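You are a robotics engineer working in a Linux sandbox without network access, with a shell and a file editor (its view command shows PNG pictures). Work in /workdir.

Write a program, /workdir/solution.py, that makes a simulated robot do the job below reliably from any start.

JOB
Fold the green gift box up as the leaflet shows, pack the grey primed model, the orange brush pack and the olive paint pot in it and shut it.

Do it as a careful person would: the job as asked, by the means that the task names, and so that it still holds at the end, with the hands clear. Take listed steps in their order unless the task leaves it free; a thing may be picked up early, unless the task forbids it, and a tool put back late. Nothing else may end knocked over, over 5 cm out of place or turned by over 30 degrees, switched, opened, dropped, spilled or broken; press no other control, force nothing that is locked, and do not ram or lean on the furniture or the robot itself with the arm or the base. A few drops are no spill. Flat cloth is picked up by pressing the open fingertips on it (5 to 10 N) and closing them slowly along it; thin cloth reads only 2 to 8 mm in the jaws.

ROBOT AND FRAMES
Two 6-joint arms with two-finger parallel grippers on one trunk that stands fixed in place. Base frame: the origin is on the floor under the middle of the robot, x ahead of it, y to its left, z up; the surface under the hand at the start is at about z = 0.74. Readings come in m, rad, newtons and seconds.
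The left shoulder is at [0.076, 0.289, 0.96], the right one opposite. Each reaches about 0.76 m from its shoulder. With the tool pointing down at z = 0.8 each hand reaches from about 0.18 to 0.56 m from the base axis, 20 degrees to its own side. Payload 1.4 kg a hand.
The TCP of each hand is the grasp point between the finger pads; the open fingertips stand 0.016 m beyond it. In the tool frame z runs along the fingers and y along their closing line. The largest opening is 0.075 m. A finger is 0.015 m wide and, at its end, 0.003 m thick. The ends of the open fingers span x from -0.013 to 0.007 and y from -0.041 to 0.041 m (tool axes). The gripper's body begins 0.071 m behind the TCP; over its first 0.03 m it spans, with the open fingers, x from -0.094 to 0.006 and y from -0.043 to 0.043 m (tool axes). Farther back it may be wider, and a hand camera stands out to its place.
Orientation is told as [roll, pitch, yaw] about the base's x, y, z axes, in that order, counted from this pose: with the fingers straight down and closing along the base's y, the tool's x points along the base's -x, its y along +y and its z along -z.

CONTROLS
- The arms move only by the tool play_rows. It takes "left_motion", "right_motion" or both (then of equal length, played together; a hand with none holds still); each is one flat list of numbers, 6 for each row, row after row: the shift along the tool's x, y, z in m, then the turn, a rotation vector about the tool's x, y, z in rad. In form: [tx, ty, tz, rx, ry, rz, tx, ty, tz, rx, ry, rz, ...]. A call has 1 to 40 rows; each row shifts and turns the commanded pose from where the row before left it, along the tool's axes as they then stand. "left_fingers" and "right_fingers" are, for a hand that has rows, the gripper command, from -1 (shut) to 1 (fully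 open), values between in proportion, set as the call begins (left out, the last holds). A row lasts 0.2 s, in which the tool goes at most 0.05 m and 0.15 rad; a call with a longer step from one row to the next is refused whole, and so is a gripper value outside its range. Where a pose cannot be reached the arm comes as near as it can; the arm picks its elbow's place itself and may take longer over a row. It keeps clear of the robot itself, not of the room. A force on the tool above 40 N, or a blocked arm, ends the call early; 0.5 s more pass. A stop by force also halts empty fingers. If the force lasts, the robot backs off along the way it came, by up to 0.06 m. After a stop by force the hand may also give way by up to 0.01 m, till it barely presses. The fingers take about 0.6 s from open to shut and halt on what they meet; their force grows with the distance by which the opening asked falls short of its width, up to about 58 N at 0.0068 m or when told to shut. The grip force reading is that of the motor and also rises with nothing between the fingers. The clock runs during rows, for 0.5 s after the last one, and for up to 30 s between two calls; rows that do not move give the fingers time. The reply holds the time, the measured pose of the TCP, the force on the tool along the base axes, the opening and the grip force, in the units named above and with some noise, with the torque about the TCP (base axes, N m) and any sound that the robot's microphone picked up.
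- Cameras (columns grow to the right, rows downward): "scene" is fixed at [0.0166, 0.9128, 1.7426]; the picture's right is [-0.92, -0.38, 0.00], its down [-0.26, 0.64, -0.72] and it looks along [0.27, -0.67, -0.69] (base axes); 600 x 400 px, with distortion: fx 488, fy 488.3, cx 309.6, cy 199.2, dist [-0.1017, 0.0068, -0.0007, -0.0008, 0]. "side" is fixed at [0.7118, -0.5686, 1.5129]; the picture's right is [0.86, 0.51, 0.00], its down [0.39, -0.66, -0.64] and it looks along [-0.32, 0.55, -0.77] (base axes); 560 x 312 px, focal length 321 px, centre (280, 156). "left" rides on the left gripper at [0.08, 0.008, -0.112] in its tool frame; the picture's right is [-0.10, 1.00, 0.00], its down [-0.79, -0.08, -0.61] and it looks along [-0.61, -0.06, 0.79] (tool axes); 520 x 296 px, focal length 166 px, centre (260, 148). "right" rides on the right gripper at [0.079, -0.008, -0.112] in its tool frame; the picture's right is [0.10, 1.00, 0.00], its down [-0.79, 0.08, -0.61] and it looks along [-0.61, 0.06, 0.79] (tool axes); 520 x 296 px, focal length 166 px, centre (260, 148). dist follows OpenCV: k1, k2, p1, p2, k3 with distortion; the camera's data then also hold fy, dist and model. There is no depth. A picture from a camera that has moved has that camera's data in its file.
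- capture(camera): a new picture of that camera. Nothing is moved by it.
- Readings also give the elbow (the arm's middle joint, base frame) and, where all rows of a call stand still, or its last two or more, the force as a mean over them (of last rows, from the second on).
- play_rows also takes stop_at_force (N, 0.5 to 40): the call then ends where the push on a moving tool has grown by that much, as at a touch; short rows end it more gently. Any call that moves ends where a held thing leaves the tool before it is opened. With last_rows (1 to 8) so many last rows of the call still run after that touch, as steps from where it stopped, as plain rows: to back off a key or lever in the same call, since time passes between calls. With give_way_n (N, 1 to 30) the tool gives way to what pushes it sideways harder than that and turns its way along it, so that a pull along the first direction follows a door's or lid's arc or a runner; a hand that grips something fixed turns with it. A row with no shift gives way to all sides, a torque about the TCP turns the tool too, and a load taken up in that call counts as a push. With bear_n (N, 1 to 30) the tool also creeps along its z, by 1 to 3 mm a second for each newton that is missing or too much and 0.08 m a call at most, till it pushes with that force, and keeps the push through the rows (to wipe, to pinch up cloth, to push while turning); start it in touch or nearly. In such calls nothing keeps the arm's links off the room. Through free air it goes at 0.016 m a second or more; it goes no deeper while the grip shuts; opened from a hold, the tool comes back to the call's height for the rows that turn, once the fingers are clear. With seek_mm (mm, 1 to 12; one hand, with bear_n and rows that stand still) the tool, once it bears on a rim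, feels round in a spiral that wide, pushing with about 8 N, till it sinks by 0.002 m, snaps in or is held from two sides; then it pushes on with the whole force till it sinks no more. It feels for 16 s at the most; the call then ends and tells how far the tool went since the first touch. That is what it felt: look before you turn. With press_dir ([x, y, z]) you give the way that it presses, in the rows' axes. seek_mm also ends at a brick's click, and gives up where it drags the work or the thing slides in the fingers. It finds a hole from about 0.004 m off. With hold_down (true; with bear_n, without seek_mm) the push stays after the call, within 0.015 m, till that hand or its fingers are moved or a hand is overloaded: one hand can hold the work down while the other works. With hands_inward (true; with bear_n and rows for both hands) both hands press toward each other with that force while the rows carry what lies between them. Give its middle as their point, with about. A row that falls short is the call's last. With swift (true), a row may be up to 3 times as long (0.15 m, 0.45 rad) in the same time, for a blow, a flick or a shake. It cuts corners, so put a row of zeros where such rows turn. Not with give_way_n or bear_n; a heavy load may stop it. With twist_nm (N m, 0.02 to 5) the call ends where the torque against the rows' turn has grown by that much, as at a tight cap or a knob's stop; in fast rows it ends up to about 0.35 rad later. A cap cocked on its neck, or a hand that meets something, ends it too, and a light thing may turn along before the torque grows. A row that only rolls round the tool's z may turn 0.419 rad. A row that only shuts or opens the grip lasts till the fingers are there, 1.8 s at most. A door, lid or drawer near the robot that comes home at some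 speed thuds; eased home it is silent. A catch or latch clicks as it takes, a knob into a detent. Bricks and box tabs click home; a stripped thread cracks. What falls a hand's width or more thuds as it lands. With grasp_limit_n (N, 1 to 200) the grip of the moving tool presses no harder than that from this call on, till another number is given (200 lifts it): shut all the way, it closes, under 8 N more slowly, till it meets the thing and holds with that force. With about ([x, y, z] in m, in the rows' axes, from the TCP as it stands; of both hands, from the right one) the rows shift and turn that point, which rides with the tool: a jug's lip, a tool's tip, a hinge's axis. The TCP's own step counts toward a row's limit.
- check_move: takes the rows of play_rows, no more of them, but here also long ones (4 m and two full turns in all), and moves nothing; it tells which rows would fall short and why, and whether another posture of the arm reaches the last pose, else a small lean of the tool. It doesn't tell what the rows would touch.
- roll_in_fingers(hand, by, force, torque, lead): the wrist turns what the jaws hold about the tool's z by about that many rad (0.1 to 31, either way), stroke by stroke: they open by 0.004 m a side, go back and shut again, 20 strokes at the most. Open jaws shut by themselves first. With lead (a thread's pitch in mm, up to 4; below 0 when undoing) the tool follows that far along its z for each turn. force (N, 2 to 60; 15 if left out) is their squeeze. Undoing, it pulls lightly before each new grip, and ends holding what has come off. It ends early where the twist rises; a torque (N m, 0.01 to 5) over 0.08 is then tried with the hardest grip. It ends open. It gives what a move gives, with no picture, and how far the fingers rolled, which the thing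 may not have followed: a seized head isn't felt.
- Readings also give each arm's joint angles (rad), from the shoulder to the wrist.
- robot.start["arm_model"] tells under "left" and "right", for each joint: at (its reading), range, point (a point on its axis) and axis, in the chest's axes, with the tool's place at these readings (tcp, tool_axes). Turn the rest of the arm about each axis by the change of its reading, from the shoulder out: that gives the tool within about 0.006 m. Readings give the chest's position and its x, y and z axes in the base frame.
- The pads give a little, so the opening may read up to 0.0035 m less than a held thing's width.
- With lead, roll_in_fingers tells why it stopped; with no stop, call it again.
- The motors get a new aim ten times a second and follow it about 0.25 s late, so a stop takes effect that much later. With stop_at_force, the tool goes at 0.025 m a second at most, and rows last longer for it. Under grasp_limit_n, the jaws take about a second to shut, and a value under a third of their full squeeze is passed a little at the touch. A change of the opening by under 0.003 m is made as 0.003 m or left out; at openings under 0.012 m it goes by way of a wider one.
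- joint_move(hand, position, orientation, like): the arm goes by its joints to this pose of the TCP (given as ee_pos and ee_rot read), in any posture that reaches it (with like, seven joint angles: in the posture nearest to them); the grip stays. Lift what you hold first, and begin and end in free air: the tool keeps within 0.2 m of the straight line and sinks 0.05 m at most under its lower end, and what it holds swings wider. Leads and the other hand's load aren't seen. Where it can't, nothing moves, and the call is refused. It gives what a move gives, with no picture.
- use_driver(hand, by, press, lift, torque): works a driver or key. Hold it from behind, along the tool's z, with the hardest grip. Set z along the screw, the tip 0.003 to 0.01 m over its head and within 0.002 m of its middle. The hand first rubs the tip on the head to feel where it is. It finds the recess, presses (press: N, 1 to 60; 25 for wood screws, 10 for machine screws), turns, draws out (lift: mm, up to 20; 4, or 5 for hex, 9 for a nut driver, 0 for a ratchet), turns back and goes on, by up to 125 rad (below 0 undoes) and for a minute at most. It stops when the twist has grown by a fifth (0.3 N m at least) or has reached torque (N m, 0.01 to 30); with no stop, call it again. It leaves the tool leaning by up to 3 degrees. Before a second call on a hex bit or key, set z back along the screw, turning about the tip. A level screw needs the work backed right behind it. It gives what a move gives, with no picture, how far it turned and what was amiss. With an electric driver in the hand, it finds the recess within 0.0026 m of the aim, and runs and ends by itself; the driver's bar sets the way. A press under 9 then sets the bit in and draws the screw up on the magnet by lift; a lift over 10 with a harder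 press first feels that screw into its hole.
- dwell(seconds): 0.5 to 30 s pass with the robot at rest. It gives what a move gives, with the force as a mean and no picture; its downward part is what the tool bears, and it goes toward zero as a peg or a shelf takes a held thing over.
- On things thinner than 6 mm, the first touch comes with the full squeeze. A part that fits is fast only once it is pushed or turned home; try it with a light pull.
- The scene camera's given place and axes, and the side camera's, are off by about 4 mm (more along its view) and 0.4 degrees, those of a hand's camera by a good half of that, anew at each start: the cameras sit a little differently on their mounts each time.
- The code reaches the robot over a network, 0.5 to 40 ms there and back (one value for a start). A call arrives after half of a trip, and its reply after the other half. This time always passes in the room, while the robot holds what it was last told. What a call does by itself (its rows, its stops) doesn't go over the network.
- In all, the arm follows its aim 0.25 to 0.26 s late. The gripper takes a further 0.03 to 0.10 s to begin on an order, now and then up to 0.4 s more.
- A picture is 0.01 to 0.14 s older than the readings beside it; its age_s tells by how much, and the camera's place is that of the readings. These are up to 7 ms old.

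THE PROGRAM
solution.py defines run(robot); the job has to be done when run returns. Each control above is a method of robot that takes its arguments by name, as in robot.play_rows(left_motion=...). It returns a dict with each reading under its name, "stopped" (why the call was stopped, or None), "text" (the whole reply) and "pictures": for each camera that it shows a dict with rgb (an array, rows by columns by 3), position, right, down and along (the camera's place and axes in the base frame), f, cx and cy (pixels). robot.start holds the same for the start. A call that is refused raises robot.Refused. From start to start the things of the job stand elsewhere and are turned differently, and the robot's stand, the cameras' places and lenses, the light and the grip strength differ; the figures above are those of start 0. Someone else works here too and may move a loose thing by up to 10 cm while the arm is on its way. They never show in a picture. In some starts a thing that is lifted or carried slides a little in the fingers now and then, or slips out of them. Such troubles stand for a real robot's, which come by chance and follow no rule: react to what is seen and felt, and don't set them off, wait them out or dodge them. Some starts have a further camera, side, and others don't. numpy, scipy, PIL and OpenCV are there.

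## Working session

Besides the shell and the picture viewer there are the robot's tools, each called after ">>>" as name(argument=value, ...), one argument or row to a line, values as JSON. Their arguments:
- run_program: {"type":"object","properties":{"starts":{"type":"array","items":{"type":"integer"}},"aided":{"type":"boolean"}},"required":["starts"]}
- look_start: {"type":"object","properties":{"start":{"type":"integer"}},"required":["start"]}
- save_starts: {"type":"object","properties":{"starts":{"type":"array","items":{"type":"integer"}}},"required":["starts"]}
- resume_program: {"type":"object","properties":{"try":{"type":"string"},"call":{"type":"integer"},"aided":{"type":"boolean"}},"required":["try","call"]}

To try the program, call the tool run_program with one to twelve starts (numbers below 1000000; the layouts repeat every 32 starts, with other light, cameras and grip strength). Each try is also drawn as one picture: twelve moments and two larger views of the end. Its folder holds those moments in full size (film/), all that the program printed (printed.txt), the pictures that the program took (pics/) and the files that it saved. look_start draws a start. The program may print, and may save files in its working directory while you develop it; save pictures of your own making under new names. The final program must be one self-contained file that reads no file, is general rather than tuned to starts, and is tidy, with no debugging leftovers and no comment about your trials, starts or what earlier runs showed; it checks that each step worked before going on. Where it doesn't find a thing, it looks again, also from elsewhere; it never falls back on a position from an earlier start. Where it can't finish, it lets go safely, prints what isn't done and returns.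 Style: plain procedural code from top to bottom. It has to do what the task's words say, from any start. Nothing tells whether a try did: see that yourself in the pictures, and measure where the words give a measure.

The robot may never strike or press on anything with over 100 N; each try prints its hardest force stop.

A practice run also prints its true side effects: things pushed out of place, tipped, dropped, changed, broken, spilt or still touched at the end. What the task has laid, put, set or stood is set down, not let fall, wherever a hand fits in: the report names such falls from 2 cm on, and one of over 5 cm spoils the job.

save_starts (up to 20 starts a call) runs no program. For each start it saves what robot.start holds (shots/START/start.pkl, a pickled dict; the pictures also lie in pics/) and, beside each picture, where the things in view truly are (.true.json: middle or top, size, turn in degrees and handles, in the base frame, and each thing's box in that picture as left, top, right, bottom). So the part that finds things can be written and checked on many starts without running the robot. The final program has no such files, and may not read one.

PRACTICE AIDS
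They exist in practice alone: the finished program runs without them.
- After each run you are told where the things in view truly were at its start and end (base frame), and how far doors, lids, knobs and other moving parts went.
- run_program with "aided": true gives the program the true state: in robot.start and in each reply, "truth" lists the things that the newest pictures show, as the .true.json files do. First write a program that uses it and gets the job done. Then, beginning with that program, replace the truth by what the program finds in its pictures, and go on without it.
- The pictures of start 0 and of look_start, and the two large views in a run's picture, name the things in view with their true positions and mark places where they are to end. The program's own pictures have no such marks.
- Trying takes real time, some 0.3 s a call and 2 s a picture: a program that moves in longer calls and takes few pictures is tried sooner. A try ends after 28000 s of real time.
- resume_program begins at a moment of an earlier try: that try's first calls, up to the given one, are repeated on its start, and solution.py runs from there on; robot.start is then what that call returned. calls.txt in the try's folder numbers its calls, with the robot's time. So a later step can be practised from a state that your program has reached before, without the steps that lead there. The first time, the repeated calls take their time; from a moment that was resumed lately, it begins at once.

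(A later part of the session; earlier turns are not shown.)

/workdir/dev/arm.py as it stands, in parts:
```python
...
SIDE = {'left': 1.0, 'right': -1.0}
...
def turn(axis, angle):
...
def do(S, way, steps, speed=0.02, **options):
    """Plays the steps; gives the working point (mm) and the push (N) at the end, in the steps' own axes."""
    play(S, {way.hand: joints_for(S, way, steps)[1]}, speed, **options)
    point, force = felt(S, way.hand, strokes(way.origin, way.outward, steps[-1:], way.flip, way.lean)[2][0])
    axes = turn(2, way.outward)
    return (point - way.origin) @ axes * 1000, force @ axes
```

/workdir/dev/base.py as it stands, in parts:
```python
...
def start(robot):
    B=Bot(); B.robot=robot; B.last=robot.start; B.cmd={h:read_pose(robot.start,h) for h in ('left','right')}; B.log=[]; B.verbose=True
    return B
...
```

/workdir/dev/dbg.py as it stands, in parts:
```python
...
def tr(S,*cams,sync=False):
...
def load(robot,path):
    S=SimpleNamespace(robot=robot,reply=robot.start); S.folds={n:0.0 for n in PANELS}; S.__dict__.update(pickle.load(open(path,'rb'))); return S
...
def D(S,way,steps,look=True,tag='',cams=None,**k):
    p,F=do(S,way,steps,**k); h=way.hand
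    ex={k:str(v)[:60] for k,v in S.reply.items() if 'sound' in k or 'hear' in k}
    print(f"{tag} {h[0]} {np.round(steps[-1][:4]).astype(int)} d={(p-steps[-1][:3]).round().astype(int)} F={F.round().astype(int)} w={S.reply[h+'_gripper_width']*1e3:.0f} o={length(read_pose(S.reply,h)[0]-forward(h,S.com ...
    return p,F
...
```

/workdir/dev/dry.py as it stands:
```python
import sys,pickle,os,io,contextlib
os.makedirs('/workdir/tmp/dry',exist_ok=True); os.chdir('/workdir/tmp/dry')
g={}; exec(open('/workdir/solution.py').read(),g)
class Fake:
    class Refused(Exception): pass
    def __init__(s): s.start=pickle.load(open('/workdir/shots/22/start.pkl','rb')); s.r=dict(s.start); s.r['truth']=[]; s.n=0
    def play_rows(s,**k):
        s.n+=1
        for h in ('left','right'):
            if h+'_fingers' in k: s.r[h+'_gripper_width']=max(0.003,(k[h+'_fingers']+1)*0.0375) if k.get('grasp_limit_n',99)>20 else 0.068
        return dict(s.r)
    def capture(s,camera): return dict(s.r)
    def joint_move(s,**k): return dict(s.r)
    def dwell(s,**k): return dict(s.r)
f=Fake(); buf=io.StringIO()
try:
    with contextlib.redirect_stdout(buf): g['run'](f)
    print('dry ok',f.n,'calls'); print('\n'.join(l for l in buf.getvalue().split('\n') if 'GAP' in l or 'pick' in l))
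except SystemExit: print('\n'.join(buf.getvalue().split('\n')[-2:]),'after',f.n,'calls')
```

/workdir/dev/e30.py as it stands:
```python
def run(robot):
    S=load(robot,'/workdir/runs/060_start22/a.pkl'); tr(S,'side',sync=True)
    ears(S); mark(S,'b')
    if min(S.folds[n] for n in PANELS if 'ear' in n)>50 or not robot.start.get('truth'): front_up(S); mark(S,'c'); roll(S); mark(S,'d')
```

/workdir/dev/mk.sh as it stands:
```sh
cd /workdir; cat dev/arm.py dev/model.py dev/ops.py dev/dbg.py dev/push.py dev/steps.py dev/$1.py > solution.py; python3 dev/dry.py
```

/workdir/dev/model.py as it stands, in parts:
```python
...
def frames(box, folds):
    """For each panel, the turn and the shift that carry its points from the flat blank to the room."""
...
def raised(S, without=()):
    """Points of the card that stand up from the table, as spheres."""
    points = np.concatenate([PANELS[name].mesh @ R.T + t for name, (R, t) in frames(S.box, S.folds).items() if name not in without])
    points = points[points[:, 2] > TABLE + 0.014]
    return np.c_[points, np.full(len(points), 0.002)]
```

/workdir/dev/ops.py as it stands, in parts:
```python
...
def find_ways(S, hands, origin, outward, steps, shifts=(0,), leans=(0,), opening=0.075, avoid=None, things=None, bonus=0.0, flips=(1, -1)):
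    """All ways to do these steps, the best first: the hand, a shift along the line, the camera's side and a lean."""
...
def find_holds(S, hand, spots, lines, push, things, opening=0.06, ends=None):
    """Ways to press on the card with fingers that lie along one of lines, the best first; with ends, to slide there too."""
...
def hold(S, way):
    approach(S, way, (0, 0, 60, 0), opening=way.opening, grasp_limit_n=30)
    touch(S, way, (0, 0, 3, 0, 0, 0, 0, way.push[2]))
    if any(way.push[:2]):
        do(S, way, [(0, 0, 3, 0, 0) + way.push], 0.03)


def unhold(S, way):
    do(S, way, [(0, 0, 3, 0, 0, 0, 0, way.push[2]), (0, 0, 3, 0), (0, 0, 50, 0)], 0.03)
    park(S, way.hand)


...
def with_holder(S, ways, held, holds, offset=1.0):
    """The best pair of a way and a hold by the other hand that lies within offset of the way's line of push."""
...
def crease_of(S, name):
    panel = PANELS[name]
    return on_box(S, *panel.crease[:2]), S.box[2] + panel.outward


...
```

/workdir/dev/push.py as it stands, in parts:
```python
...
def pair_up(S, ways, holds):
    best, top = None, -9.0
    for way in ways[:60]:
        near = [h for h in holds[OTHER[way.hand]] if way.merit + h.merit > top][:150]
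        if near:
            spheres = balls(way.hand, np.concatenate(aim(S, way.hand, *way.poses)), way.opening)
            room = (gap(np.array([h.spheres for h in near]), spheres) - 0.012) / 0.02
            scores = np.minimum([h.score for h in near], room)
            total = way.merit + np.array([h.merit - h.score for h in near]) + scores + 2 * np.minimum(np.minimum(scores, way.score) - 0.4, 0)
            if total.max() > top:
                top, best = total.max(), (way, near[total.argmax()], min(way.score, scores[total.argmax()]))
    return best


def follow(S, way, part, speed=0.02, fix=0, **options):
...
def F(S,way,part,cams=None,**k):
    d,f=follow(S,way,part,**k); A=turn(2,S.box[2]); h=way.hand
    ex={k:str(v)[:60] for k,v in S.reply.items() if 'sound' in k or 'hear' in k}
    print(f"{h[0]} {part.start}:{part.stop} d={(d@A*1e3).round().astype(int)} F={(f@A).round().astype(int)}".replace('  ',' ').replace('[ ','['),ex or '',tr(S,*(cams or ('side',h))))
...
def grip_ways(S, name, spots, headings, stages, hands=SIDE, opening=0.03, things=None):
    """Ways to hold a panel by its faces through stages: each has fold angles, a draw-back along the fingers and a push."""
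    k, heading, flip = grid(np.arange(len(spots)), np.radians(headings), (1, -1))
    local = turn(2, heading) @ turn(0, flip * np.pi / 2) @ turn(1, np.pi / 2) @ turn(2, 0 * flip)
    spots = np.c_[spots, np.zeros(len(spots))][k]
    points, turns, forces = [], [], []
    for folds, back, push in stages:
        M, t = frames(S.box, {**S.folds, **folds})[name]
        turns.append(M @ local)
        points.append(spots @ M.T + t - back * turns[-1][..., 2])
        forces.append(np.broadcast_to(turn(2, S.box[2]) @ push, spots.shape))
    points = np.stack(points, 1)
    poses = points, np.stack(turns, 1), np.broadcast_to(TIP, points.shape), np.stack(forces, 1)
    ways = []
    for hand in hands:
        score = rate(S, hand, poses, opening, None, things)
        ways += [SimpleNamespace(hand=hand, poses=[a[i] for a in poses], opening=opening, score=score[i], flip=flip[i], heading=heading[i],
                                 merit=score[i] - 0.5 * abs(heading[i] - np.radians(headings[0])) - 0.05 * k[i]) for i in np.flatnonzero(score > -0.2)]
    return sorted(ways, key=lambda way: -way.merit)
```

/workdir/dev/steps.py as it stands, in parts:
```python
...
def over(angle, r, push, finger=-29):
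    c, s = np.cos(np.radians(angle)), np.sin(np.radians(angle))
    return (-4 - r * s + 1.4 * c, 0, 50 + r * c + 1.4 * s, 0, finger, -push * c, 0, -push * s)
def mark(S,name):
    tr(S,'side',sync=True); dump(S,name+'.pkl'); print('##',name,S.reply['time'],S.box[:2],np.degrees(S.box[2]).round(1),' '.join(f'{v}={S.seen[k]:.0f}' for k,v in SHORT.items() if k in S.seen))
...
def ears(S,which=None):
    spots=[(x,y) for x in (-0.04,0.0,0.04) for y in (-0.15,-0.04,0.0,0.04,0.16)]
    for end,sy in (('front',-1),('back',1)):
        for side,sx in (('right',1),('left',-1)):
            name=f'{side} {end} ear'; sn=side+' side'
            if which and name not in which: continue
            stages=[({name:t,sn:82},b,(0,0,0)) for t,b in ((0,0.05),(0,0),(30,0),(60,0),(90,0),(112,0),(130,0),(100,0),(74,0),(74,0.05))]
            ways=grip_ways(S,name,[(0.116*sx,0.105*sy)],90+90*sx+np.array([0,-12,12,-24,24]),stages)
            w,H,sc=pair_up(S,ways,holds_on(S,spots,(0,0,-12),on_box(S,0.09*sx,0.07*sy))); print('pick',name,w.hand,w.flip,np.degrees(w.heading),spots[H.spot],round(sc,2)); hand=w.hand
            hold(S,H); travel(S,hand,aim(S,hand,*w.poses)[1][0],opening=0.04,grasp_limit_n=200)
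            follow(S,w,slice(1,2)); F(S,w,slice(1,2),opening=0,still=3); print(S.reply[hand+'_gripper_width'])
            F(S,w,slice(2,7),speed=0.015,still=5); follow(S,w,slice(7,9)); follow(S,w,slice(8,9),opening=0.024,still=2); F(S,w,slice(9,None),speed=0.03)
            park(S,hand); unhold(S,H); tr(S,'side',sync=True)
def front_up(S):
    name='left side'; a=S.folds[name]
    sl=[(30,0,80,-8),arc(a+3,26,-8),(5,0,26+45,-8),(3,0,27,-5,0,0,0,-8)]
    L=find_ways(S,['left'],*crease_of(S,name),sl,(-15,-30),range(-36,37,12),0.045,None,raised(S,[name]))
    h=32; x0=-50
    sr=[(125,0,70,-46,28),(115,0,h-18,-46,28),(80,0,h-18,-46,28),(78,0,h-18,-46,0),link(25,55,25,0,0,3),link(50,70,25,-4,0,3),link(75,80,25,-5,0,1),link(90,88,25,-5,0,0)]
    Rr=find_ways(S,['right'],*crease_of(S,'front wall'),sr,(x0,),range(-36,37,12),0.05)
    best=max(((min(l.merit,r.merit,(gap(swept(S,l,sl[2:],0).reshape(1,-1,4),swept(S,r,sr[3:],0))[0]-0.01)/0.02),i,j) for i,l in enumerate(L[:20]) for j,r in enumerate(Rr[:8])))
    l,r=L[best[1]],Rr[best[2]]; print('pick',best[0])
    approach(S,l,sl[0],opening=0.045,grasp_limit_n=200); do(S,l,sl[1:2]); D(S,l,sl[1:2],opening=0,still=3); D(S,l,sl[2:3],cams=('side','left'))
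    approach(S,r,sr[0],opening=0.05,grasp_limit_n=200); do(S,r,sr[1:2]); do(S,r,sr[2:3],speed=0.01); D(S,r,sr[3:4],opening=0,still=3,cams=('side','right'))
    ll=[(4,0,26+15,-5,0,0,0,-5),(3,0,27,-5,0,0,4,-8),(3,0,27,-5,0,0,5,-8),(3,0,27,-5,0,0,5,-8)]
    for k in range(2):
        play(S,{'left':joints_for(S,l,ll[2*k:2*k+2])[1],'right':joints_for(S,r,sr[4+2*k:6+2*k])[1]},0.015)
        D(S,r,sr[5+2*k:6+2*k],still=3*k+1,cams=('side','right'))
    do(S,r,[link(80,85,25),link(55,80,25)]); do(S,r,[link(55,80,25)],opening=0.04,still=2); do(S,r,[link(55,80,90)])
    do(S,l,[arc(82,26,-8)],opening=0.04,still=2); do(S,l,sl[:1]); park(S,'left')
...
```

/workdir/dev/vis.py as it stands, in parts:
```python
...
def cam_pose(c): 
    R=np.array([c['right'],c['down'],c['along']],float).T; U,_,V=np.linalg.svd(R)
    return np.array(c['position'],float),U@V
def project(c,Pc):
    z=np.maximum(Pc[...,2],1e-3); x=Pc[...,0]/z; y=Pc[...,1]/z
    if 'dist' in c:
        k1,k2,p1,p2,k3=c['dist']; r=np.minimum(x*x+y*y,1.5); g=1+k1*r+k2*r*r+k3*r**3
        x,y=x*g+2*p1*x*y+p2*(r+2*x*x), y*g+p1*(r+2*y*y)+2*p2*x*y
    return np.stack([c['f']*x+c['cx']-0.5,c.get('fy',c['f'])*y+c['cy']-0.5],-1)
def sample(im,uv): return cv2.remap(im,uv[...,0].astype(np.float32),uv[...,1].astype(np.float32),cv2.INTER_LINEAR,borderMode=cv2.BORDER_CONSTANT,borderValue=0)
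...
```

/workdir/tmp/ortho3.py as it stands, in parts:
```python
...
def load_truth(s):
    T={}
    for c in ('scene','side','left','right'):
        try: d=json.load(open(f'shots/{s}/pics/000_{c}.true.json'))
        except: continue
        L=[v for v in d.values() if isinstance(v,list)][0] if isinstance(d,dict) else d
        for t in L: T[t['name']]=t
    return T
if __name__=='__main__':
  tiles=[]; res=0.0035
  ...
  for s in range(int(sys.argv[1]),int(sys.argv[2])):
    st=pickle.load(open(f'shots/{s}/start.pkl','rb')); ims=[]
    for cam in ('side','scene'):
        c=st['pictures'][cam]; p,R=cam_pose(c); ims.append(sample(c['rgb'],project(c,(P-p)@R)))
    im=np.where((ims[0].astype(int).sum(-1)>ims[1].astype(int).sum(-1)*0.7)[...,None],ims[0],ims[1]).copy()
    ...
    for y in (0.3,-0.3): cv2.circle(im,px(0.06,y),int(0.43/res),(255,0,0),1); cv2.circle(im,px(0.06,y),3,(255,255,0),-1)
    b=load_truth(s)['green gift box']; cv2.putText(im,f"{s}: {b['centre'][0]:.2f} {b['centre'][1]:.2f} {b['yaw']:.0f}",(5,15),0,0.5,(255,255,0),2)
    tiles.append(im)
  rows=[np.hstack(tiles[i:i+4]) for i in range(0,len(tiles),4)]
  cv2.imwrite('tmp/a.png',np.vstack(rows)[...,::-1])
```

```bash
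cd /workdir; cat > tmp/edges.py <<'EOF'
exec(open('tmp/ortho3.py').read().split("if __name__")[0])
tiles=[]; res=0.005
xs=np.arange(0.95,0.1,-res); ys=np.arange(0.75,-0.45,-res); X,Y=np.meshgrid(xs,ys,indexing='ij'); P=np.stack([X,Y,0*X+0.74],-1)
out=[]
for s in range(32):
    st=pickle.load(open(f'shots/{s}/start.pkl','rb')); ims=[]
    for cam in ('side','scene'):
        c=st['pictures'][cam]; p,R=cam_pose(c); ims.append(sample(c['rgb'],project(c,(P-p)@R)))
    im=np.where((ims[0].astype(int).sum(-1)>ims[1].astype(int).sum(-1)*0.7)[...,None],ims[0],ims[1]).copy()
    g=ims[0].min(-1).astype(float); d=np.clip(g[:-2]-g[2:],0,60); prof=d[:,(ys<0.6)&(ys>-0.15)].mean(1); prof[xs[1:-1]>0.4]=0
    e=xs[1:-1][prof.argmax()]
    b=load_truth(s)['green gift box']; out.append((round(e,3),s,round(b['centre'][0],2),round(b['centre'][1],2),round(b['yaw'])))
    for x in (0.4,0.6,0.8): cv2.line(im,(0,int((0.95-x)/res)),(8,int((0.95-x)/res)),(255,0,0),1)
    cv2.line(im,(0,int((0.95-e)/res)),(20,int((0.95-e)/res)),(255,255,0),1); cv2.circle(im,(int(0.75/res),int(0.55/res)),2,(255,0,0),-1)
    cv2.putText(im,f"{s}: {e:.2f}",(5,15),0,0.45,(255,0,0),1); tiles.append(im)
print(sorted((float(o[0]),)+o[1:] for o in out))
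tiles+=[tiles[0]*0]*4
cv2.imwrite('tmp/a.png',np.vstack([np.hstack(tiles[i:i+6]) for i in range(0,36,6)])[...,::-1])
EOF
python3 tmp/edges.py
```

```text
[(0.195, 11, 0.37, 0.14, 11), (0.205, 16, 0.41, 0.2, 1), (0.225, 7, 0.38, 0.16, 3), (0.235, 2, 0.37, 0.29, 172), (0.235, 6, 0.39, 0.12, -35), (0.235, 9, 0.43, 0.23, 12), (0.235, 22, 0.38, 0.08, 2), (0.235, 23, 0.4, 0.15, 14), (0.235, 28, 0.38, 0.22, -14), (0.24, 21, 0.39, 0.11, 37), (0.24, 24, 0.39, 0.05, 35), (0.24, 26, 0.43, 0.25, 150), (0.24, 31, 0.43, 0.3, -3), (0.245, 14, 0.4, 0.13, -2), (0.245, 30, 0.41, 0.07, -12), (0.275, 4, 0.42, 0.36, 8), (0.28, 1, 0.52, 0.25, 12), (0.285, 0, 0.44, 0.14, -6), (0.285, 5, 0.51, 0.11, 11), (0.285, 27, 0.48, 0.12, -3), (0.29, 10, 0.48, 0.06, 16), (0.29, 12, 0.5, 0.09, 19), (0.29, 13, 0.48, 0.04, 13), (0.29, 29, 0.46, 0.08, 1), (0.33, 8, 0.51, 0.1, 15), (0.33, 15, 0.47, 0.05, -3), (0.335, 18, 0.53, 0.24, 45), (0.34, 3, 0.51, 0.04, 18), (0.34, 20, 0.51, 0.24, -23), (0.34, 25, 0.5, 0.25, -20), (0.35, 17, 0.49, 0.09, -24), (0.39, 19, 0.56, 0.18, 29)]
```

View /workdir/tmp/a.png

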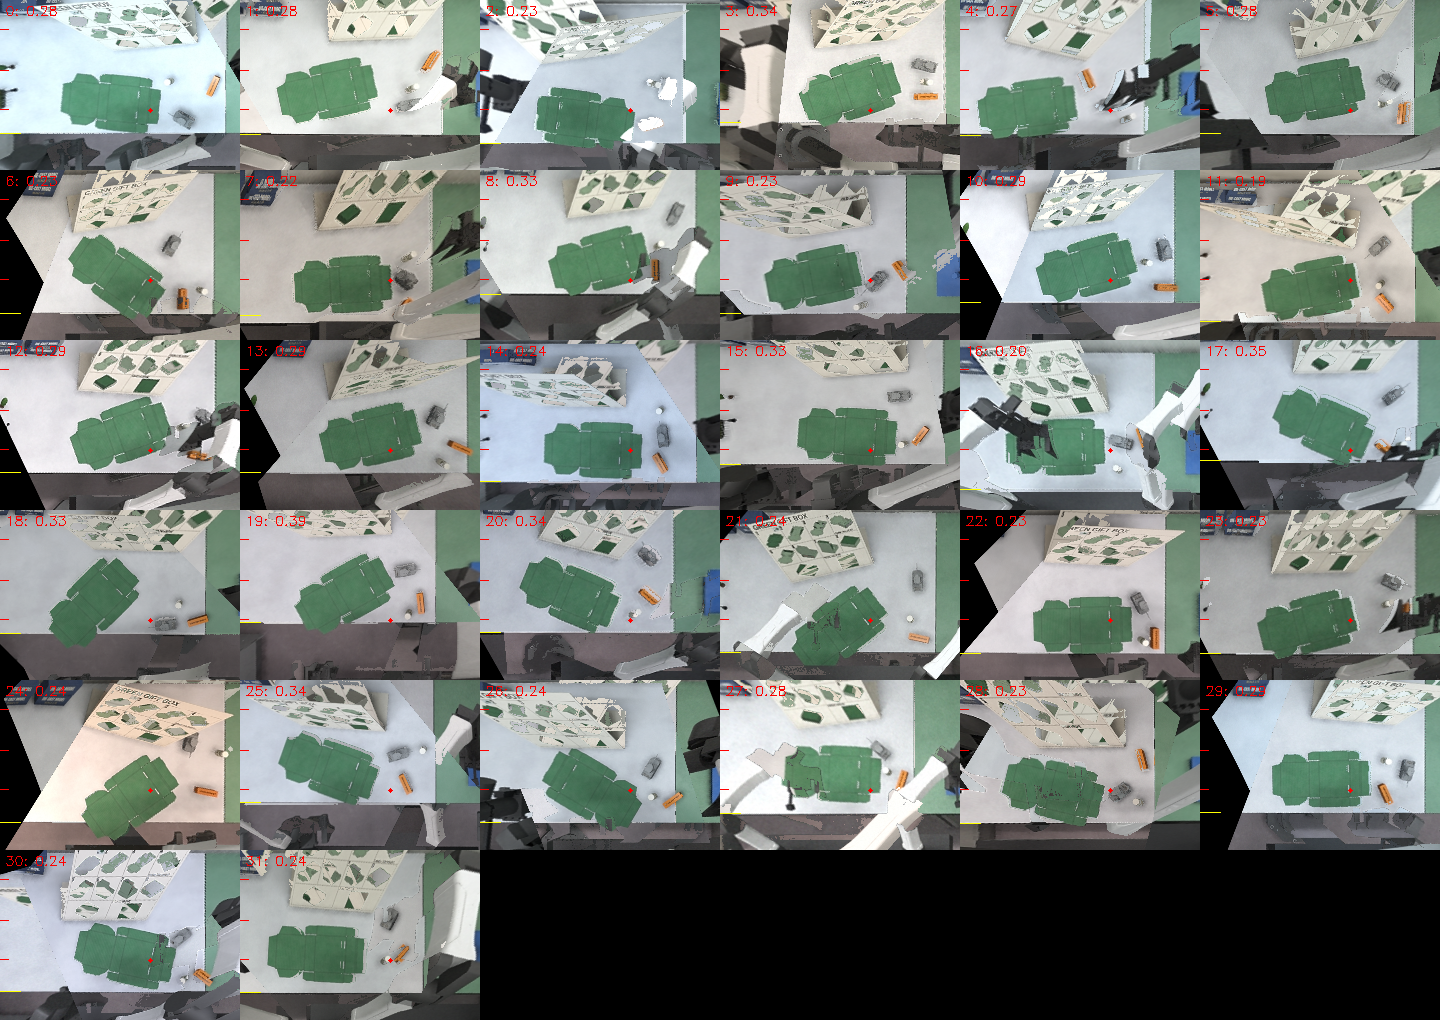

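```bash
cd /workdir; sed -i 's/({name:t,sn:82},b,(0,0,0)) for t,b in ((0,0.05),(0,0),(30,0),(60,0)/({name:t,sn:88},b,(0,0,0)) for t,b in ((20,0.05),(20,0),(40,0),(60,0)/' dev/steps.py
sed -i 's/    ears(S); mark/    move_to(S,np.array([0.385,0.062,0])); mark(S,"a"); ears(S); mark/' dev/e30.py; sh dev/mk.sh e30
```

```text
dry ok 89 calls
pick  left shift=0 flip=1 lean=0 score=1.00 
pick  right shift=0 flip=-1 lean=0 score=1.00 
pick right front ear right 1 168.0 (0.04, 0.16) 1.0
pick left front ear right 1 0.0 (-0.04, 0.16) -0.01
pick right back ear left -1 180.0 (0.04, -0.15) 1.0
pick left back ear left -1 0.0 (-0.04, -0.15) 1.0
pick 0.6886725877128166
pick 1.0 [-0.12 -0.02  0.  ]
```

```bash
cd /workdir; sed -i 's/if way.merit + h.merit > top\]\[:150\]/if way.merit + h.merit > top][:500]/' dev/push.py; sed -i 's/for x in (-0.04,0.0,0.04) for y in (-0.15,-0.04,0.0,0.04,0.16)/for x in (-0.06,0.0,0.06) for y in (-0.15,-0.04,0.04,0.16)/' dev/steps.py; time sh dev/mk.sh e30
```

```text
dry ok 89 calls
pick  left shift=0 flip=1 lean=0 score=1.00 
pick  right shift=0 flip=-1 lean=0 score=1.00 
pick right front ear right 1 168.0 (0.06, 0.16) 1.0
pick left front ear right 1 0.0 (0.06, 0.16) 0.91
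pick right back ear left -1 180.0 (0.06, -0.15) 1.0
pick left back ear left -1 0.0 (-0.06, -0.15) 1.0
pick 0.6886725877128166
pick 1.0 [-0.12 -0.02  0.  ]
real	0m2.842s
user	0m2.567s
sys	0m0.368s
```

>>> resume_program(
  try="060_start22",
  call=140,
  aided=true,
)

```text
start 22: the program ran to its end; ended at 373 s after 86 calls; force stops 0; side effects: none; picture: runs/061_start22/film.png
truly, at the start (base frame, m): green gift box middle [0.38, 0.076, 0.741], turned 2.0 degrees; grey primed model middle [0.477, -0.145, 0.757], turned -62.0 degrees; green gift box inside top [0.38, 0.078, 0.743], turned 2.0 degrees; orange brush pack middle [0.321, -0.212, 0.75], turned 0.0 degrees; olive paint pot middle [0.309, -0.15, 0.756], turned -64.0 degrees; green gift box left side middle [0.264, 0.073, 0.741], turned to 0.0 degrees (shut 90.0, open 0.0); green gift box left back ear middle [0.261, 0.173, 0.741], turned to 0.0 degrees (shut 90.0, open 0.0); green gift box back wall middle [0.377, 0.177, 0.741], turned to -0.0 degrees (shut 90.0, open 0.0); green gift box inner wall middle [0.384, -0.081, 0.741], turned to -0.0 degrees (shut 90.0, open 0.0); green gift box wall top middle [0.383, -0.053, 0.741], turned to -0.0 degrees (shut 90.0, open 0.0); green gift box left front ear middle [0.267, -0.03, 0.741], turned to -0.0 degrees (shut 90.0, open 0.0); green gift box front wall middle [0.383, -0.025, 0.741], turned to -0.0 degrees (shut 90.0, open 0.0); green gift box left lid wing middle [0.268, 0.273, 0.741], turned to 0.0 degrees (shut 90.0, open 0.0); green gift box lid middle [0.374, 0.273, 0.741], turned to 0.0 degrees (shut 90.0, open 0.0); green gift box right side middle [0.496, 0.079, 0.741], turned to 0.0 degrees (shut 90.0, open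 0.0); green gift box right back ear middle [0.493, 0.18, 0.741], turned to 0.0 degrees (shut 90.0, open 0.0)
truly, at the end (base frame, m): green gift box middle [0.394, 0.065, 0.742], turned 9.0 degrees; grey primed model middle [0.477, -0.145, 0.757], turned -62.0 degrees; green gift box inside top [0.394, 0.067, 0.743], turned 9.0 degrees; orange brush pack middle [0.321, -0.212, 0.75], turned 0.0 degrees; olive paint pot middle [0.309, -0.15, 0.756], turned -64.0 degrees; green gift box lid flap middle [0.347, 0.35, 0.742], turned to 0.1 degrees (shut 90.0, open 0.0); green gift box left lid wing middle [0.257, 0.246, 0.742], turned to 1.3 degrees (shut 90.0, open 0.0); green gift box lid middle [0.362, 0.26, 0.741], turned to 0.0 degrees (shut 90.0, open 0.0); blue box lid middle [0.436, -0.545, 0.757], turned -90.0 degrees; green gift box right lid wing middle [0.466, 0.28, 0.742], turned to 0.1 degrees (shut 90.0, open 0.0); green gift box left back ear middle [0.275, 0.148, 0.762], turned to -3.8 degrees (shut 90.0, open 0.0); green gift box back wall middle [0.377, 0.165, 0.741], turned to 0.3 degrees (shut 90.0, open 0.0); green gift box right back ear middle [0.479, 0.182, 0.763], turned to -2.2 degrees (shut 90.0, open 0.0); green gift box left side middle [0.293, 0.049, 0.764], turned to 63.7 degrees (shut 90.0, open 0.0); green gift box inner wall middle [0.419, -0.089, 0.742], turned to 0.5 degrees (shut 90.0, open 0.0); green gift box left front ear middle [0.33, -0.031, 0.776], turned to 66.8 degrees (shut 90.0, open 0.0)
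truly, parts that move: green gift box left side turns from 90 (shut) to 0 (open) degrees: 0 at the start, 0 to 85.5 on the way, 63.7 at the end; green gift box left back ear turns from 90 (shut) to 0 (open) degrees: 0 at the start, -3.8 to 0 on the way, -3.8 at the end; green gift box back wall turns from 90 (shut) to 0 (open) degrees: -0 at the start, -2.6 to 0.7 on the way, 0.3 at the end; green gift box inner wall turns from 90 (shut) to 0 (open) degrees: -0 at the start, -0 to 1.3 on the way, 0.5 at the end; green gift box wall top turns from 90 (shut) to 0 (open) degrees: -0 at the start, -0.1 to 0.7 on the way, 0.6 at the end; green gift box left front ear turns from 90 (shut) to 0 (open) degrees: -0 at the start, -4.3 to 127.4 on the way, 66.8 at the end; green gift box front wall turns from 90 (shut) to 0 (open) degrees: -0 at the start, -2.6 to 0.7 on the way, -1.3 at the end; green gift box left lid wing turns from 90 (shut) to 0 (open) degrees: 0 at the start, 0 to 1.4 on the way, 1.3 at the end
pick  left shift=0 flip=1 lean=0 score=1.00 
pick  right shift=0 flip=-1 lean=0 score=1.00 
## a 253.2 [0.396 0.058] 2.2 LS=80 RS=81 LF=-3 RF=-1 LB=-3 RB=-2 BW=-1 LW=3
pick right front ear right 1 168.0 (0.06, 0.16) 0.96
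r 1:2 d=[3 2 8] F=[0 0 -2]   RS=88 RF=21
0.0019
r 2:7 d=[3 1 8] F=[-1 0 -2]   RF=130 LID=2
r 9:None d=[-1 -4 -3] F=[-1 0 1]   RS=81 RF=68 LID=0
pick left front ear right 1 0.0 (0.06, 0.16) 1.0
r 1:2 d=[-29 -8  9] F=[3 1 -8]   LS=43 LF=14 BW=-3 LID=2 box=[6 0 2 0]
0.0049
r 2:7 d=[4 -3 21] F=[0 1 -8]   LS=84 LF=127 BW=-0 LID=0
r 9:None d=[-2 -4 -5] F=[0 0 2]   LS=81 LF=67
pick right back ear left -1 180.0 (0.06, -0.15) 1.0
l 1:2 d=[16 3 15] F=[-1 -1 -4]   RS=64 RB=-4 FW=-2 box=[-8 -5  3  0]
0.0
l 2:7 d=[-3 0 -4] F=[0 0 2]   RB=-2
l 9:None d=[-1 0 -6] F=[0 0 2]  
pick left back ear left -1 0.0 (-0.06, -0.15) 1.0
l 1:2 d=[0 -3 0] F=[0 1 1]   LS=64
0.0
l 2:7 d=[0 0 0] F=[0 0 0]  
l 9:None d=[0 1 -2] F=[0 0 1]  
## b 372.5 [0.396 0.053] 6.2 LS=64 RS=64 LF=67 RF=68 LB=-3 RB=-2 FW=-2 BW=-0 LID=0 LW=3
```

```bash
cd /workdir; python3 - <<'EOF'
s=open('/workdir/dev/push.py').read()
s=s.replace("for folds, back, push in stages:\n        M, t = frames(S.box, {**S.folds, **folds})[name]\n        turns","for folds, back, off, push in stages:\n        M, t = frames(S.box, {**S.folds, **folds})[name]\n        turns")
s=s.replace("- back * turns[-1][..., 2])","- back * turns[-1][..., 2] - off * M[:, 2])")
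open('/workdir/dev/push.py','w').write(s)
s=open('/workdir/dev/steps.py').read()
s=s.replace("({name:t,sn:88},b,(0,0,0)) for t,b in ((20,0.05),(20,0),(40,0),(60,0),(90,0),(112,0),(130,0),(100,0),(74,0),(74,0.05))","({name:t,sn:87},b,o,(0,0,0)) for t,b,o in ((15,0.05,0.013),(15,0,0.013),(15,0,0),(60,0,0),(90,0,0),(112,0,0),(130,0,0),(100,0,0),(74,0,0),(74,0.05,0))")
s=s.replace("opening=0.04,grasp_limit_n=200)\n            follow(S,w,slice(1,2)); F(S,w,slice(1,2),opening=0,still=3)","opening=0.05,grasp_limit_n=200)\n            follow(S,w,slice(1,2)); F(S,w,slice(2,3),speed=0.006,opening=0,still=2)").replace("F(S,w,slice(2,7),speed=0.015,still=5)","F(S,w,slice(3,7),speed=0.015,still=5)")
open('/workdir/dev/steps.py','w').write(s)
EOF
sed -i 's/    move_to(S,np.array(\[0.385,0.062,0\])); mark(S,"a"); ears/    ears/; s/060_start22/061_start22/' dev/e30.py; sh dev/mk.sh e30; grep -n " 253.2 s" runs/061_start22/calls.txt
```

```text
dry ok 82 calls
pick right front ear right 1 156.0 (0.06, 0.16) 1.0
pick left front ear right 1 12.000000000000002 (-0.06, 0.16) 1.0
pick right back ear left -1 180.0 (0.06, -0.15) 1.0
pick left back ear left -1 0.0 (-0.06, -0.15) 1.0
pick 0.6886725877128166
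pick 0.7658543016473675 [-0.12 -0.02  0.  ]
148:148 253.2 s play_rows
149:149 253.2 s capture
```

>>> resume_program(
  try="061_start22",
  call=149,
  aided=true,
)

```text
start 22: the program ran to its end; ended at 435 s after 141 calls; force stops 0; side effects: gift inner is still touched; picture: runs/062_start22/film.png
truly, at the start (base frame, m): green gift box middle [0.38, 0.076, 0.741], turned 2.0 degrees; grey primed model middle [0.477, -0.145, 0.757], turned -62.0 degrees; green gift box inside top [0.38, 0.078, 0.743], turned 2.0 degrees; orange brush pack middle [0.321, -0.212, 0.75], turned 0.0 degrees; olive paint pot middle [0.309, -0.15, 0.756], turned -64.0 degrees; green gift box left side middle [0.264, 0.073, 0.741], turned to 0.0 degrees (shut 90.0, open 0.0); green gift box left back ear middle [0.261, 0.173, 0.741], turned to 0.0 degrees (shut 90.0, open 0.0); green gift box back wall middle [0.377, 0.177, 0.741], turned to -0.0 degrees (shut 90.0, open 0.0); green gift box inner wall middle [0.384, -0.081, 0.741], turned to -0.0 degrees (shut 90.0, open 0.0); green gift box wall top middle [0.383, -0.053, 0.741], turned to -0.0 degrees (shut 90.0, open 0.0); green gift box left front ear middle [0.267, -0.03, 0.741], turned to -0.0 degrees (shut 90.0, open 0.0); green gift box front wall middle [0.383, -0.025, 0.741], turned to -0.0 degrees (shut 90.0, open 0.0); green gift box left lid wing middle [0.268, 0.273, 0.741], turned to 0.0 degrees (shut 90.0, open 0.0); green gift box lid middle [0.374, 0.273, 0.741], turned to 0.0 degrees (shut 90.0, open 0.0); green gift box right side middle [0.496, 0.079, 0.741], turned to 0.0 degrees (shut 90.0, open 0.0); green gift box right back ear middle [0.493, 0.18, 0.741], turned to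 0.0 degrees (shut 90.0, open 0.0)
truly, at the end (base frame, m): green gift box middle [0.39, 0.069, 0.741], turned 10.0 degrees; grey primed model middle [0.479, -0.146, 0.757], turned -63.0 degrees; green gift box inside top [0.39, 0.071, 0.743], turned 10.0 degrees; orange brush pack middle [0.321, -0.212, 0.75], turned 0.0 degrees; green gift box inner wall middle [0.403, -0.003, 0.813], turned to 45.8 degrees (shut 90.0, open 0.0); green gift box wall top middle [0.406, -0.019, 0.792], turned to 14.8 degrees (shut 90.0, open 0.0); green gift box front wall middle [0.404, -0.013, 0.765], turned to 74.2 degrees (shut 90.0, open 0.0); green gift box right front ear middle [0.47, 0.006, 0.771], turned to 85.7 degrees (shut 90.0, open 0.0); green gift box left front ear middle [0.337, -0.017, 0.771], turned to 85.7 degrees (shut 90.0, open 0.0); green gift box right side middle [0.485, 0.086, 0.766], turned to 79.0 degrees (shut 90.0, open 0.0); green gift box left side middle [0.295, 0.053, 0.766], turned to 79.0 degrees (shut 90.0, open 0.0); green gift box left back ear middle [0.306, 0.139, 0.77], turned to 68.6 degrees (shut 90.0, open 0.0); green gift box right back ear middle [0.447, 0.167, 0.77], turned to 60.7 degrees (shut 90.0, open 0.0); green gift box back wall middle [0.373, 0.169, 0.742], turned to -0.0 degrees (shut 90.0, open 0.0); green gift box lid flap middle [0.341, 0.354, 0.742], turned to 0.1 degrees (shut 90.0, open 0.0); green gift box left lid wing middle [0.252, 0.248, 0.742], turned to 1.3 degrees (shut 90.0, open 0.0)
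truly, parts that move: green gift box left side turns from 90 (shut) to 0 (open) degrees: 0 at the start, 0 to 87.7 on the way, 79 at the end; green gift box left back ear turns from 90 (shut) to 0 (open) degrees: 0 at the start, -2.8 to 130.4 on the way, 68.6 at the end; green gift box back wall turns from 90 (shut) to 0 (open) degrees: -0 at the start, -2.5 to 0.8 on the way, -0 at the end; green gift box inner wall turns from 90 (shut) to 0 (open) degrees: -0 at the start, -0.8 to 70.4 on the way, 45.8 at the end; green gift box wall top turns from 90 (shut) to 0 (open) degrees: -0 at the start, -2.4 to 26.2 on the way, 14.8 at the end; green gift box left front ear turns from 90 (shut) to 0 (open) degrees: -0 at the start, -2.6 to 129 on the way, 85.7 at the end; green gift box front wall turns from 90 (shut) to 0 (open) degrees: -0 at the start, -6.3 to 94.3 on the way, 74.2 at the end; green gift box left lid wing turns from 90 (shut) to 0 (open) degrees: 0 at the start, 0 to 1.4 on the way, 1.3 at the end
pick right front ear right 1 156.0 (0.06, 0.16) 1.0
r 2:3 d=[5 -2 1] F=[-1 0 0]   RS=88 RF=17 box=[ 5 -2  1  0]
0.0019
r 3:7 d=[4 3 1] F=[-2 -1 1]   RF=131 LID=2
r 9:None d=[0 -5 -1] F=[-1 0 0]   RS=81 RF=69 LID=0
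pick left front ear right 1 0.0 (0.06, 0.16) 0.99
r 2:3 d=[-3 -1 1] F=[0 0 -1]   LS=87 LF=15 BW=1 box=[-3  0 -1  0]
0.0022
r 3:7 d=[-1 0 -1] F=[0 0 1]   LF=129 BW=-1
r 9:None d=[-5 -3 -5] F=[0 0 2]   LS=81 LF=68
pick right back ear left -1 180.0 (0.06, -0.15) 1.0
l 2:3 d=[2 1 -6] F=[-1 0 2]   RS=88 RB=15 box=[2 2 0 0]
0.0019
l 3:7 d=[-24  7  0] F=[2 -1 -1]   RS=81 RB=115 box=[-14 -11   8   1]
l 9:None d=[-2 -2 -6] F=[0 0 2]   RB=61 box=[-3 -5  4  0]
pick left back ear left -1 0.0 (-0.06, -0.15) 1.0
l 2:3 d=[-4 3 -1] F=[0 0 0]   LS=87 LB=16 box=[-3  1  1  0]
0.0019
l 3:7 d=[-2 -2 0] F=[0 0 0]   LB=130
l 9:None d=[-1 1 -2] F=[0 0 1]   LS=81 LB=69
## b 372.2 [0.392 0.052] 7.2 LS=81 RS=81 LF=68 RF=69 LB=69 RB=61 BW=-1 LID=0 LW=3
pick 0.6886725877128166
 l [3 0 27 -8] d=[1 -1 -2] F=[1 -1 2] w=2 o=3  
 l [5 0 71 -8] d=[2 -3 -4] F=[1 -2 4] w=2 o=5   LS=71 box=[-5  1 -1 24]
 r [78 0 14 -46] d=[-15 -4 21] F=[3 0 -5] w=2 o=23   LS=77 FW=-6 WT=11 IW=35 box=[-11   5   0  28]
 r [40 0 62 -20] d=[-6 9 3] F=[-3 -1 3] w=2 o=21   LS=85 LF=85 RF=78 FW=59 WT=0 IW=9 BW=1 box=[3 1 1 1]
 r [1 0 75 -2] d=[-1 8 -2] F=[-5 -2 1] w=2 o=29   RS=72 LF=90 RF=90 FW=90 WT=-2 IW=-1
## c 402.7 [0.393 0.05 ] 7.2 LS=80 RS=72 LF=78 RF=71 LB=69 RB=61 FW=46 WT=2 IW=11 BW=1 LID=0 LW=3
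pick 0.5516286649814486 [-0.12  0.    0.  ]
 r [-3 0 89 0] d=[-2 1 1] F=[-1 -1 0] w=55 o=10   LS=76 LF=88 RF=88 FW=85 WT=5 IW=15
 r [-22 0 84 0] d=[-1 0 1] F=[-2 -1 -1] w=55 o=14   LF=99 RF=96 FW=92 WT=10 IW=22
 r [-37 0 71 0] d=[3 0 8] F=[-2 -1 -5] w=55 o=17   LF=107 RF=103 FW=94 WT=16 IW=32
 r [-43 0 51 0] d=[1 0 14] F=[-1 0 -7] w=55 o=23   RS=76 RF=106 WT=25 IW=45
 r [-38 0 36 0] d=[-2 2 27] F=[0 0 -10] w=55 o=38   WT=23 IW=52
 r [-30 0 26 0] d=[-10 2 35] F=[1 0 -12] w=55 o=47   IW=56
 r [-3 0 18 0] d=[-12 2 39] F=[0 0 -13] w=0 o=44   LS=79 RS=79 LF=95 RF=95 FW=91 IW=64
 r [-3 0 18 0] d=[-14 3 39] F=[0 1 -14] w=40 o=45   LF=87 RF=87 FW=80 WT=26 IW=70
 r [-3 0 90 0] d=[1 -4 -5] F=[0 0 2] w=40 o=6   FW=78 WT=15 IW=46
## d 435.0 [0.392 0.057] 7.2 LS=79 RS=79 LF=87 RF=87 LB=69 RB=61 FW=74 WT=15 IW=46 BW=1 LID=0 LW=3
```

```bash
cd /workdir; ls runs/062_start22/pics | grep png | tail -32 | tr '\n' ' '; cat dev/mont.py
```

```text
269_left.png 273_side.png 274_side.png 278_left.png 280_side.png 281_left.png 287_side.png 288_right.png 291_side.png 292_right.png 295_side.png 296_right.png 303_side.png 311_side.png 312_right.png 314_side.png 315_right.png 317_side.png 318_right.png 320_side.png 321_right.png 323_side.png 324_right.png 326_side.png 327_right.png 329_side.png 330_right.png 332_side.png 333_right.png 336_side.png 337_right.png 340_side.png import sys,glob
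from PIL import Image, ImageDraw
# usage: mont.py out cols scale files...
out,cols,sc=sys.argv[1],int(sys.argv[2]),float(sys.argv[3]); fs=sys.argv[4:]
ims=[]
for f in fs:
    crop=None
    if '@' in f: f,c=f.split('@'); crop=tuple(int(v) for v in c.split(','))
    im=Image.open(f).convert('RGB')
    if crop: im=im.crop(crop)
    im=im.resize((int(im.width*sc),int(im.height*sc)),Image.LANCZOS); ImageDraw.Draw(im).text((3,3),f.split('/')[-1],fill=(255,255,0)); ims.append(im)
w=max(i.width for i in ims); h=max(i.height for i in ims)
W=Image.new('RGB',(w*cols,h*((len(ims)+cols-1)//cols)))
for k,i in enumerate(ims): W.paste(i,((k%cols)*w,(k//cols)*h))
W.save(out)
```

```bash
cd /workdir/runs/062_start22/pics; python3 /workdir/dev/mont.py /workdir/tmp/a.png 2 1.3 321_right.png 327_right.png 333_right.png 337_right.png
```

```text
(no output)
```

View /workdir/tmp/a.png

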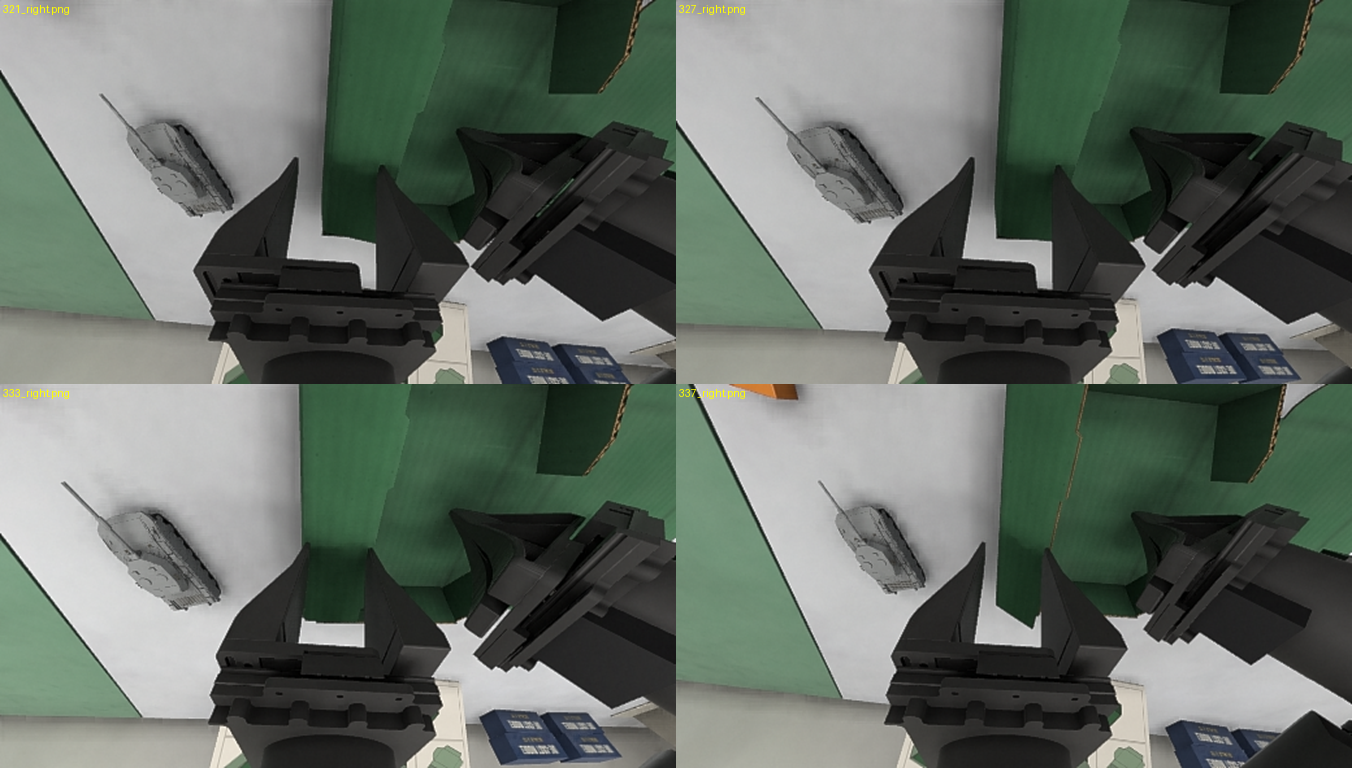

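```bash
cd /workdir; cat > dev/e31.py <<'EOF'
def run(robot):
    S=load(robot,'/workdir/runs/062_start22/d.pkl'); tr(S,'side',sync=True); r=39
    o,u=crease_of(S,'front wall'); A=turn(2,u)
    st=[(-15,0,120,0,-29),over(45,r,1),over(70,r,4),over(90,r,7),over(90,r,10),over(100,r,12),over(115,r-2,10),over(135,r-4,8),(-3,0,18,0,0,0,0,-2)]
    ways=find_ways(S,SIDE,o,u,st,(-12,0,12),range(-24,25,12),0.055)
    spots=np.array([o+A@[-d,y,0] for d in (0.105,0.12,0.135) for y in (-0.02,0,0.02)])
    holds={h:find_holds(S,h,spots,u+np.radians([0,45,90,135]),A@[0,0,-14],raised(S),0.0) for h in SIDE}
    w,H,sc=with_holder(S,ways,lambda way:way.steps[1:],holds,0.021); print('pick',sc,(H.origin-o)@A)
    do(S,w,st[:1],opening=0.055,grasp_limit_n=200); hold(S,H); do(S,w,st[1:2])
    for k in range(2,8): D(S,w,st[k:k+1],speed=0.012,still=10 if k in(4,5) else 2,cams=('side',w.hand))
    if S.folds['wall top']+S.folds['inner wall']>110:
        D(S,w,st[8:],speed=0.006,opening=0,grasp_limit_n=25,still=5,cams=('side',w.hand))
        D(S,w,st[8:],opening=0.04,still=3,cams=('side',w.hand)); D(S,w,[(-3,0,90,0)],cams=('side',w.hand))
        unhold(S,H); mark(S,'e')
    else: S.H=H; S.w=w; mark(S,'x')
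EOF
sh dev/mk.sh e31; tail -1 runs/062_start22/calls.txt
```

```text
dry ok 10 calls
pick 1.0 [-0.135 -0.02   0.   ]
290 435.0 s capture
```

>>> resume_program(
  try="062_start22",
  call=290,
  aided=true,
)

```text
start 22: the program ran to its end; ended at 454 s after 24 calls; force stops 0; side effects: gift is still touched; gift front is still touched; gift right back ear is still touched; picture: runs/063_start22/film.png
truly, at the start (base frame, m): green gift box middle [0.38, 0.076, 0.741], turned 2.0 degrees; grey primed model middle [0.477, -0.145, 0.757], turned -62.0 degrees; green gift box inside top [0.38, 0.078, 0.743], turned 2.0 degrees; orange brush pack middle [0.321, -0.212, 0.75], turned 0.0 degrees; olive paint pot middle [0.309, -0.15, 0.756], turned -64.0 degrees; green gift box left side middle [0.264, 0.073, 0.741], turned to 0.0 degrees (shut 90.0, open 0.0); green gift box left back ear middle [0.261, 0.173, 0.741], turned to 0.0 degrees (shut 90.0, open 0.0); green gift box back wall middle [0.377, 0.177, 0.741], turned to -0.0 degrees (shut 90.0, open 0.0); green gift box inner wall middle [0.384, -0.081, 0.741], turned to -0.0 degrees (shut 90.0, open 0.0); green gift box wall top middle [0.383, -0.053, 0.741], turned to -0.0 degrees (shut 90.0, open 0.0); green gift box left front ear middle [0.267, -0.03, 0.741], turned to -0.0 degrees (shut 90.0, open 0.0); green gift box front wall middle [0.383, -0.025, 0.741], turned to -0.0 degrees (shut 90.0, open 0.0); green gift box left lid wing middle [0.268, 0.273, 0.741], turned to 0.0 degrees (shut 90.0, open 0.0); green gift box lid middle [0.374, 0.273, 0.741], turned to 0.0 degrees (shut 90.0, open 0.0); green gift box right side middle [0.496, 0.079, 0.741], turned to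 0.0 degrees (shut 90.0, open 0.0); green gift box right back ear middle [0.493, 0.18, 0.741], turned to 0.0 degrees (shut 90.0, open 0.0)
truly, at the end (base frame, m): green gift box middle [0.395, 0.076, 0.741], turned 10.0 degrees; grey primed model middle [0.479, -0.146, 0.757], turned -63.0 degrees; green gift box inside top [0.394, 0.078, 0.743], turned 10.0 degrees; orange brush pack middle [0.321, -0.212, 0.75], turned 0.0 degrees; green gift box front wall middle [0.411, -0.017, 0.758], turned to 42.7 degrees (shut 90.0, open 0.0); green gift box wall top middle [0.415, -0.037, 0.778], turned to 10.9 degrees (shut 90.0, open 0.0); green gift box inner wall middle [0.415, -0.039, 0.804], turned to 36.1 degrees (shut 90.0, open 0.0); green gift box left back ear middle [0.309, 0.145, 0.771], turned to 68.5 degrees (shut 90.0, open 0.0); green gift box left front ear middle [0.341, -0.016, 0.772], turned to 73.6 degrees (shut 90.0, open 0.0); green gift box back wall middle [0.377, 0.176, 0.741], turned to 0.0 degrees (shut 90.0, open 0.0); green gift box left side middle [0.299, 0.059, 0.766], turned to 77.4 degrees (shut 90.0, open 0.0); green gift box right front ear middle [0.47, 0.013, 0.767], turned to 84.8 degrees (shut 90.0, open 0.0); green gift box right back ear middle [0.448, 0.176, 0.767], turned to 54.7 degrees (shut 90.0, open 0.0); green gift box right side middle [0.486, 0.092, 0.766], turned to 88.3 degrees (shut 90.0, open 0.0); green gift box lid middle [0.36, 0.27, 0.741], turned to -0.0 degrees (shut 90.0, open 0.0); green gift box left lid wing middle [0.256, 0.255, 0.742], turned to 1.3 degrees (shut 90.0, open 0.0)
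truly, parts that move: green gift box left side turns from 90 (shut) to 0 (open) degrees: 0 at the start, 0 to 87.7 on the way, 77.4 at the end; green gift box left back ear turns from 90 (shut) to 0 (open) degrees: 0 at the start, -2.8 to 130.4 on the way, 68.5 at the end; green gift box back wall turns from 90 (shut) to 0 (open) degrees: -0 at the start, -2.5 to 0.8 on the way, 0 at the end; green gift box inner wall turns from 90 (shut) to 0 (open) degrees: -0 at the start, -0.8 to 70.4 on the way, 36.1 at the end; green gift box wall top turns from 90 (shut) to 0 (open) degrees: -0 at the start, -2.4 to 26.2 on the way, 10.9 at the end; green gift box left front ear turns from 90 (shut) to 0 (open) degrees: -0 at the start, -2.6 to 129 on the way, 73.6 at the end; green gift box front wall turns from 90 (shut) to 0 (open) degrees: -0 at the start, -6.3 to 94.3 on the way, 42.7 at the end; green gift box left lid wing turns from 90 (shut) to 0 (open) degrees: 0 at the start, 0 to 1.4 on the way, 1.3 at the end
pick 1.0 [-0.135 -0.02   0.   ]
 r [-40 0 65 0] d=[4 -2 -4] F=[-1 -1 -2] w=55 o=11   RS=88 LF=79 RB=55 FW=54 WT=12 IW=40 box=[ 5  7  0 -1]
 r [-43 0 51 0] d=[18 -6 -24] F=[-1 0 0] w=55 o=6   LF=76 FW=48 IW=36
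 r [-43 0 51 0] d=[19 -8 -33] F=[0 -1 0] w=55 o=4  
 r [-43 0 45 0] d=[32 -12 -40] F=[0 0 -1] w=55 o=3  
 r [-38 0 36 0] d=[33 -12 -33] F=[1 0 0] w=55 o=10   RF=85 FW=45
 r [-30 0 26 0] d=[27 -12 -23] F=[3 0 1] w=55 o=19   LF=74 FW=43
## x 454.1 [0.397 0.064] 7.2 LS=79 RS=88 LF=74 RF=85 LB=69 RB=55 FW=43 WT=12 IW=36 BW=1 LID=0 LW=3
```

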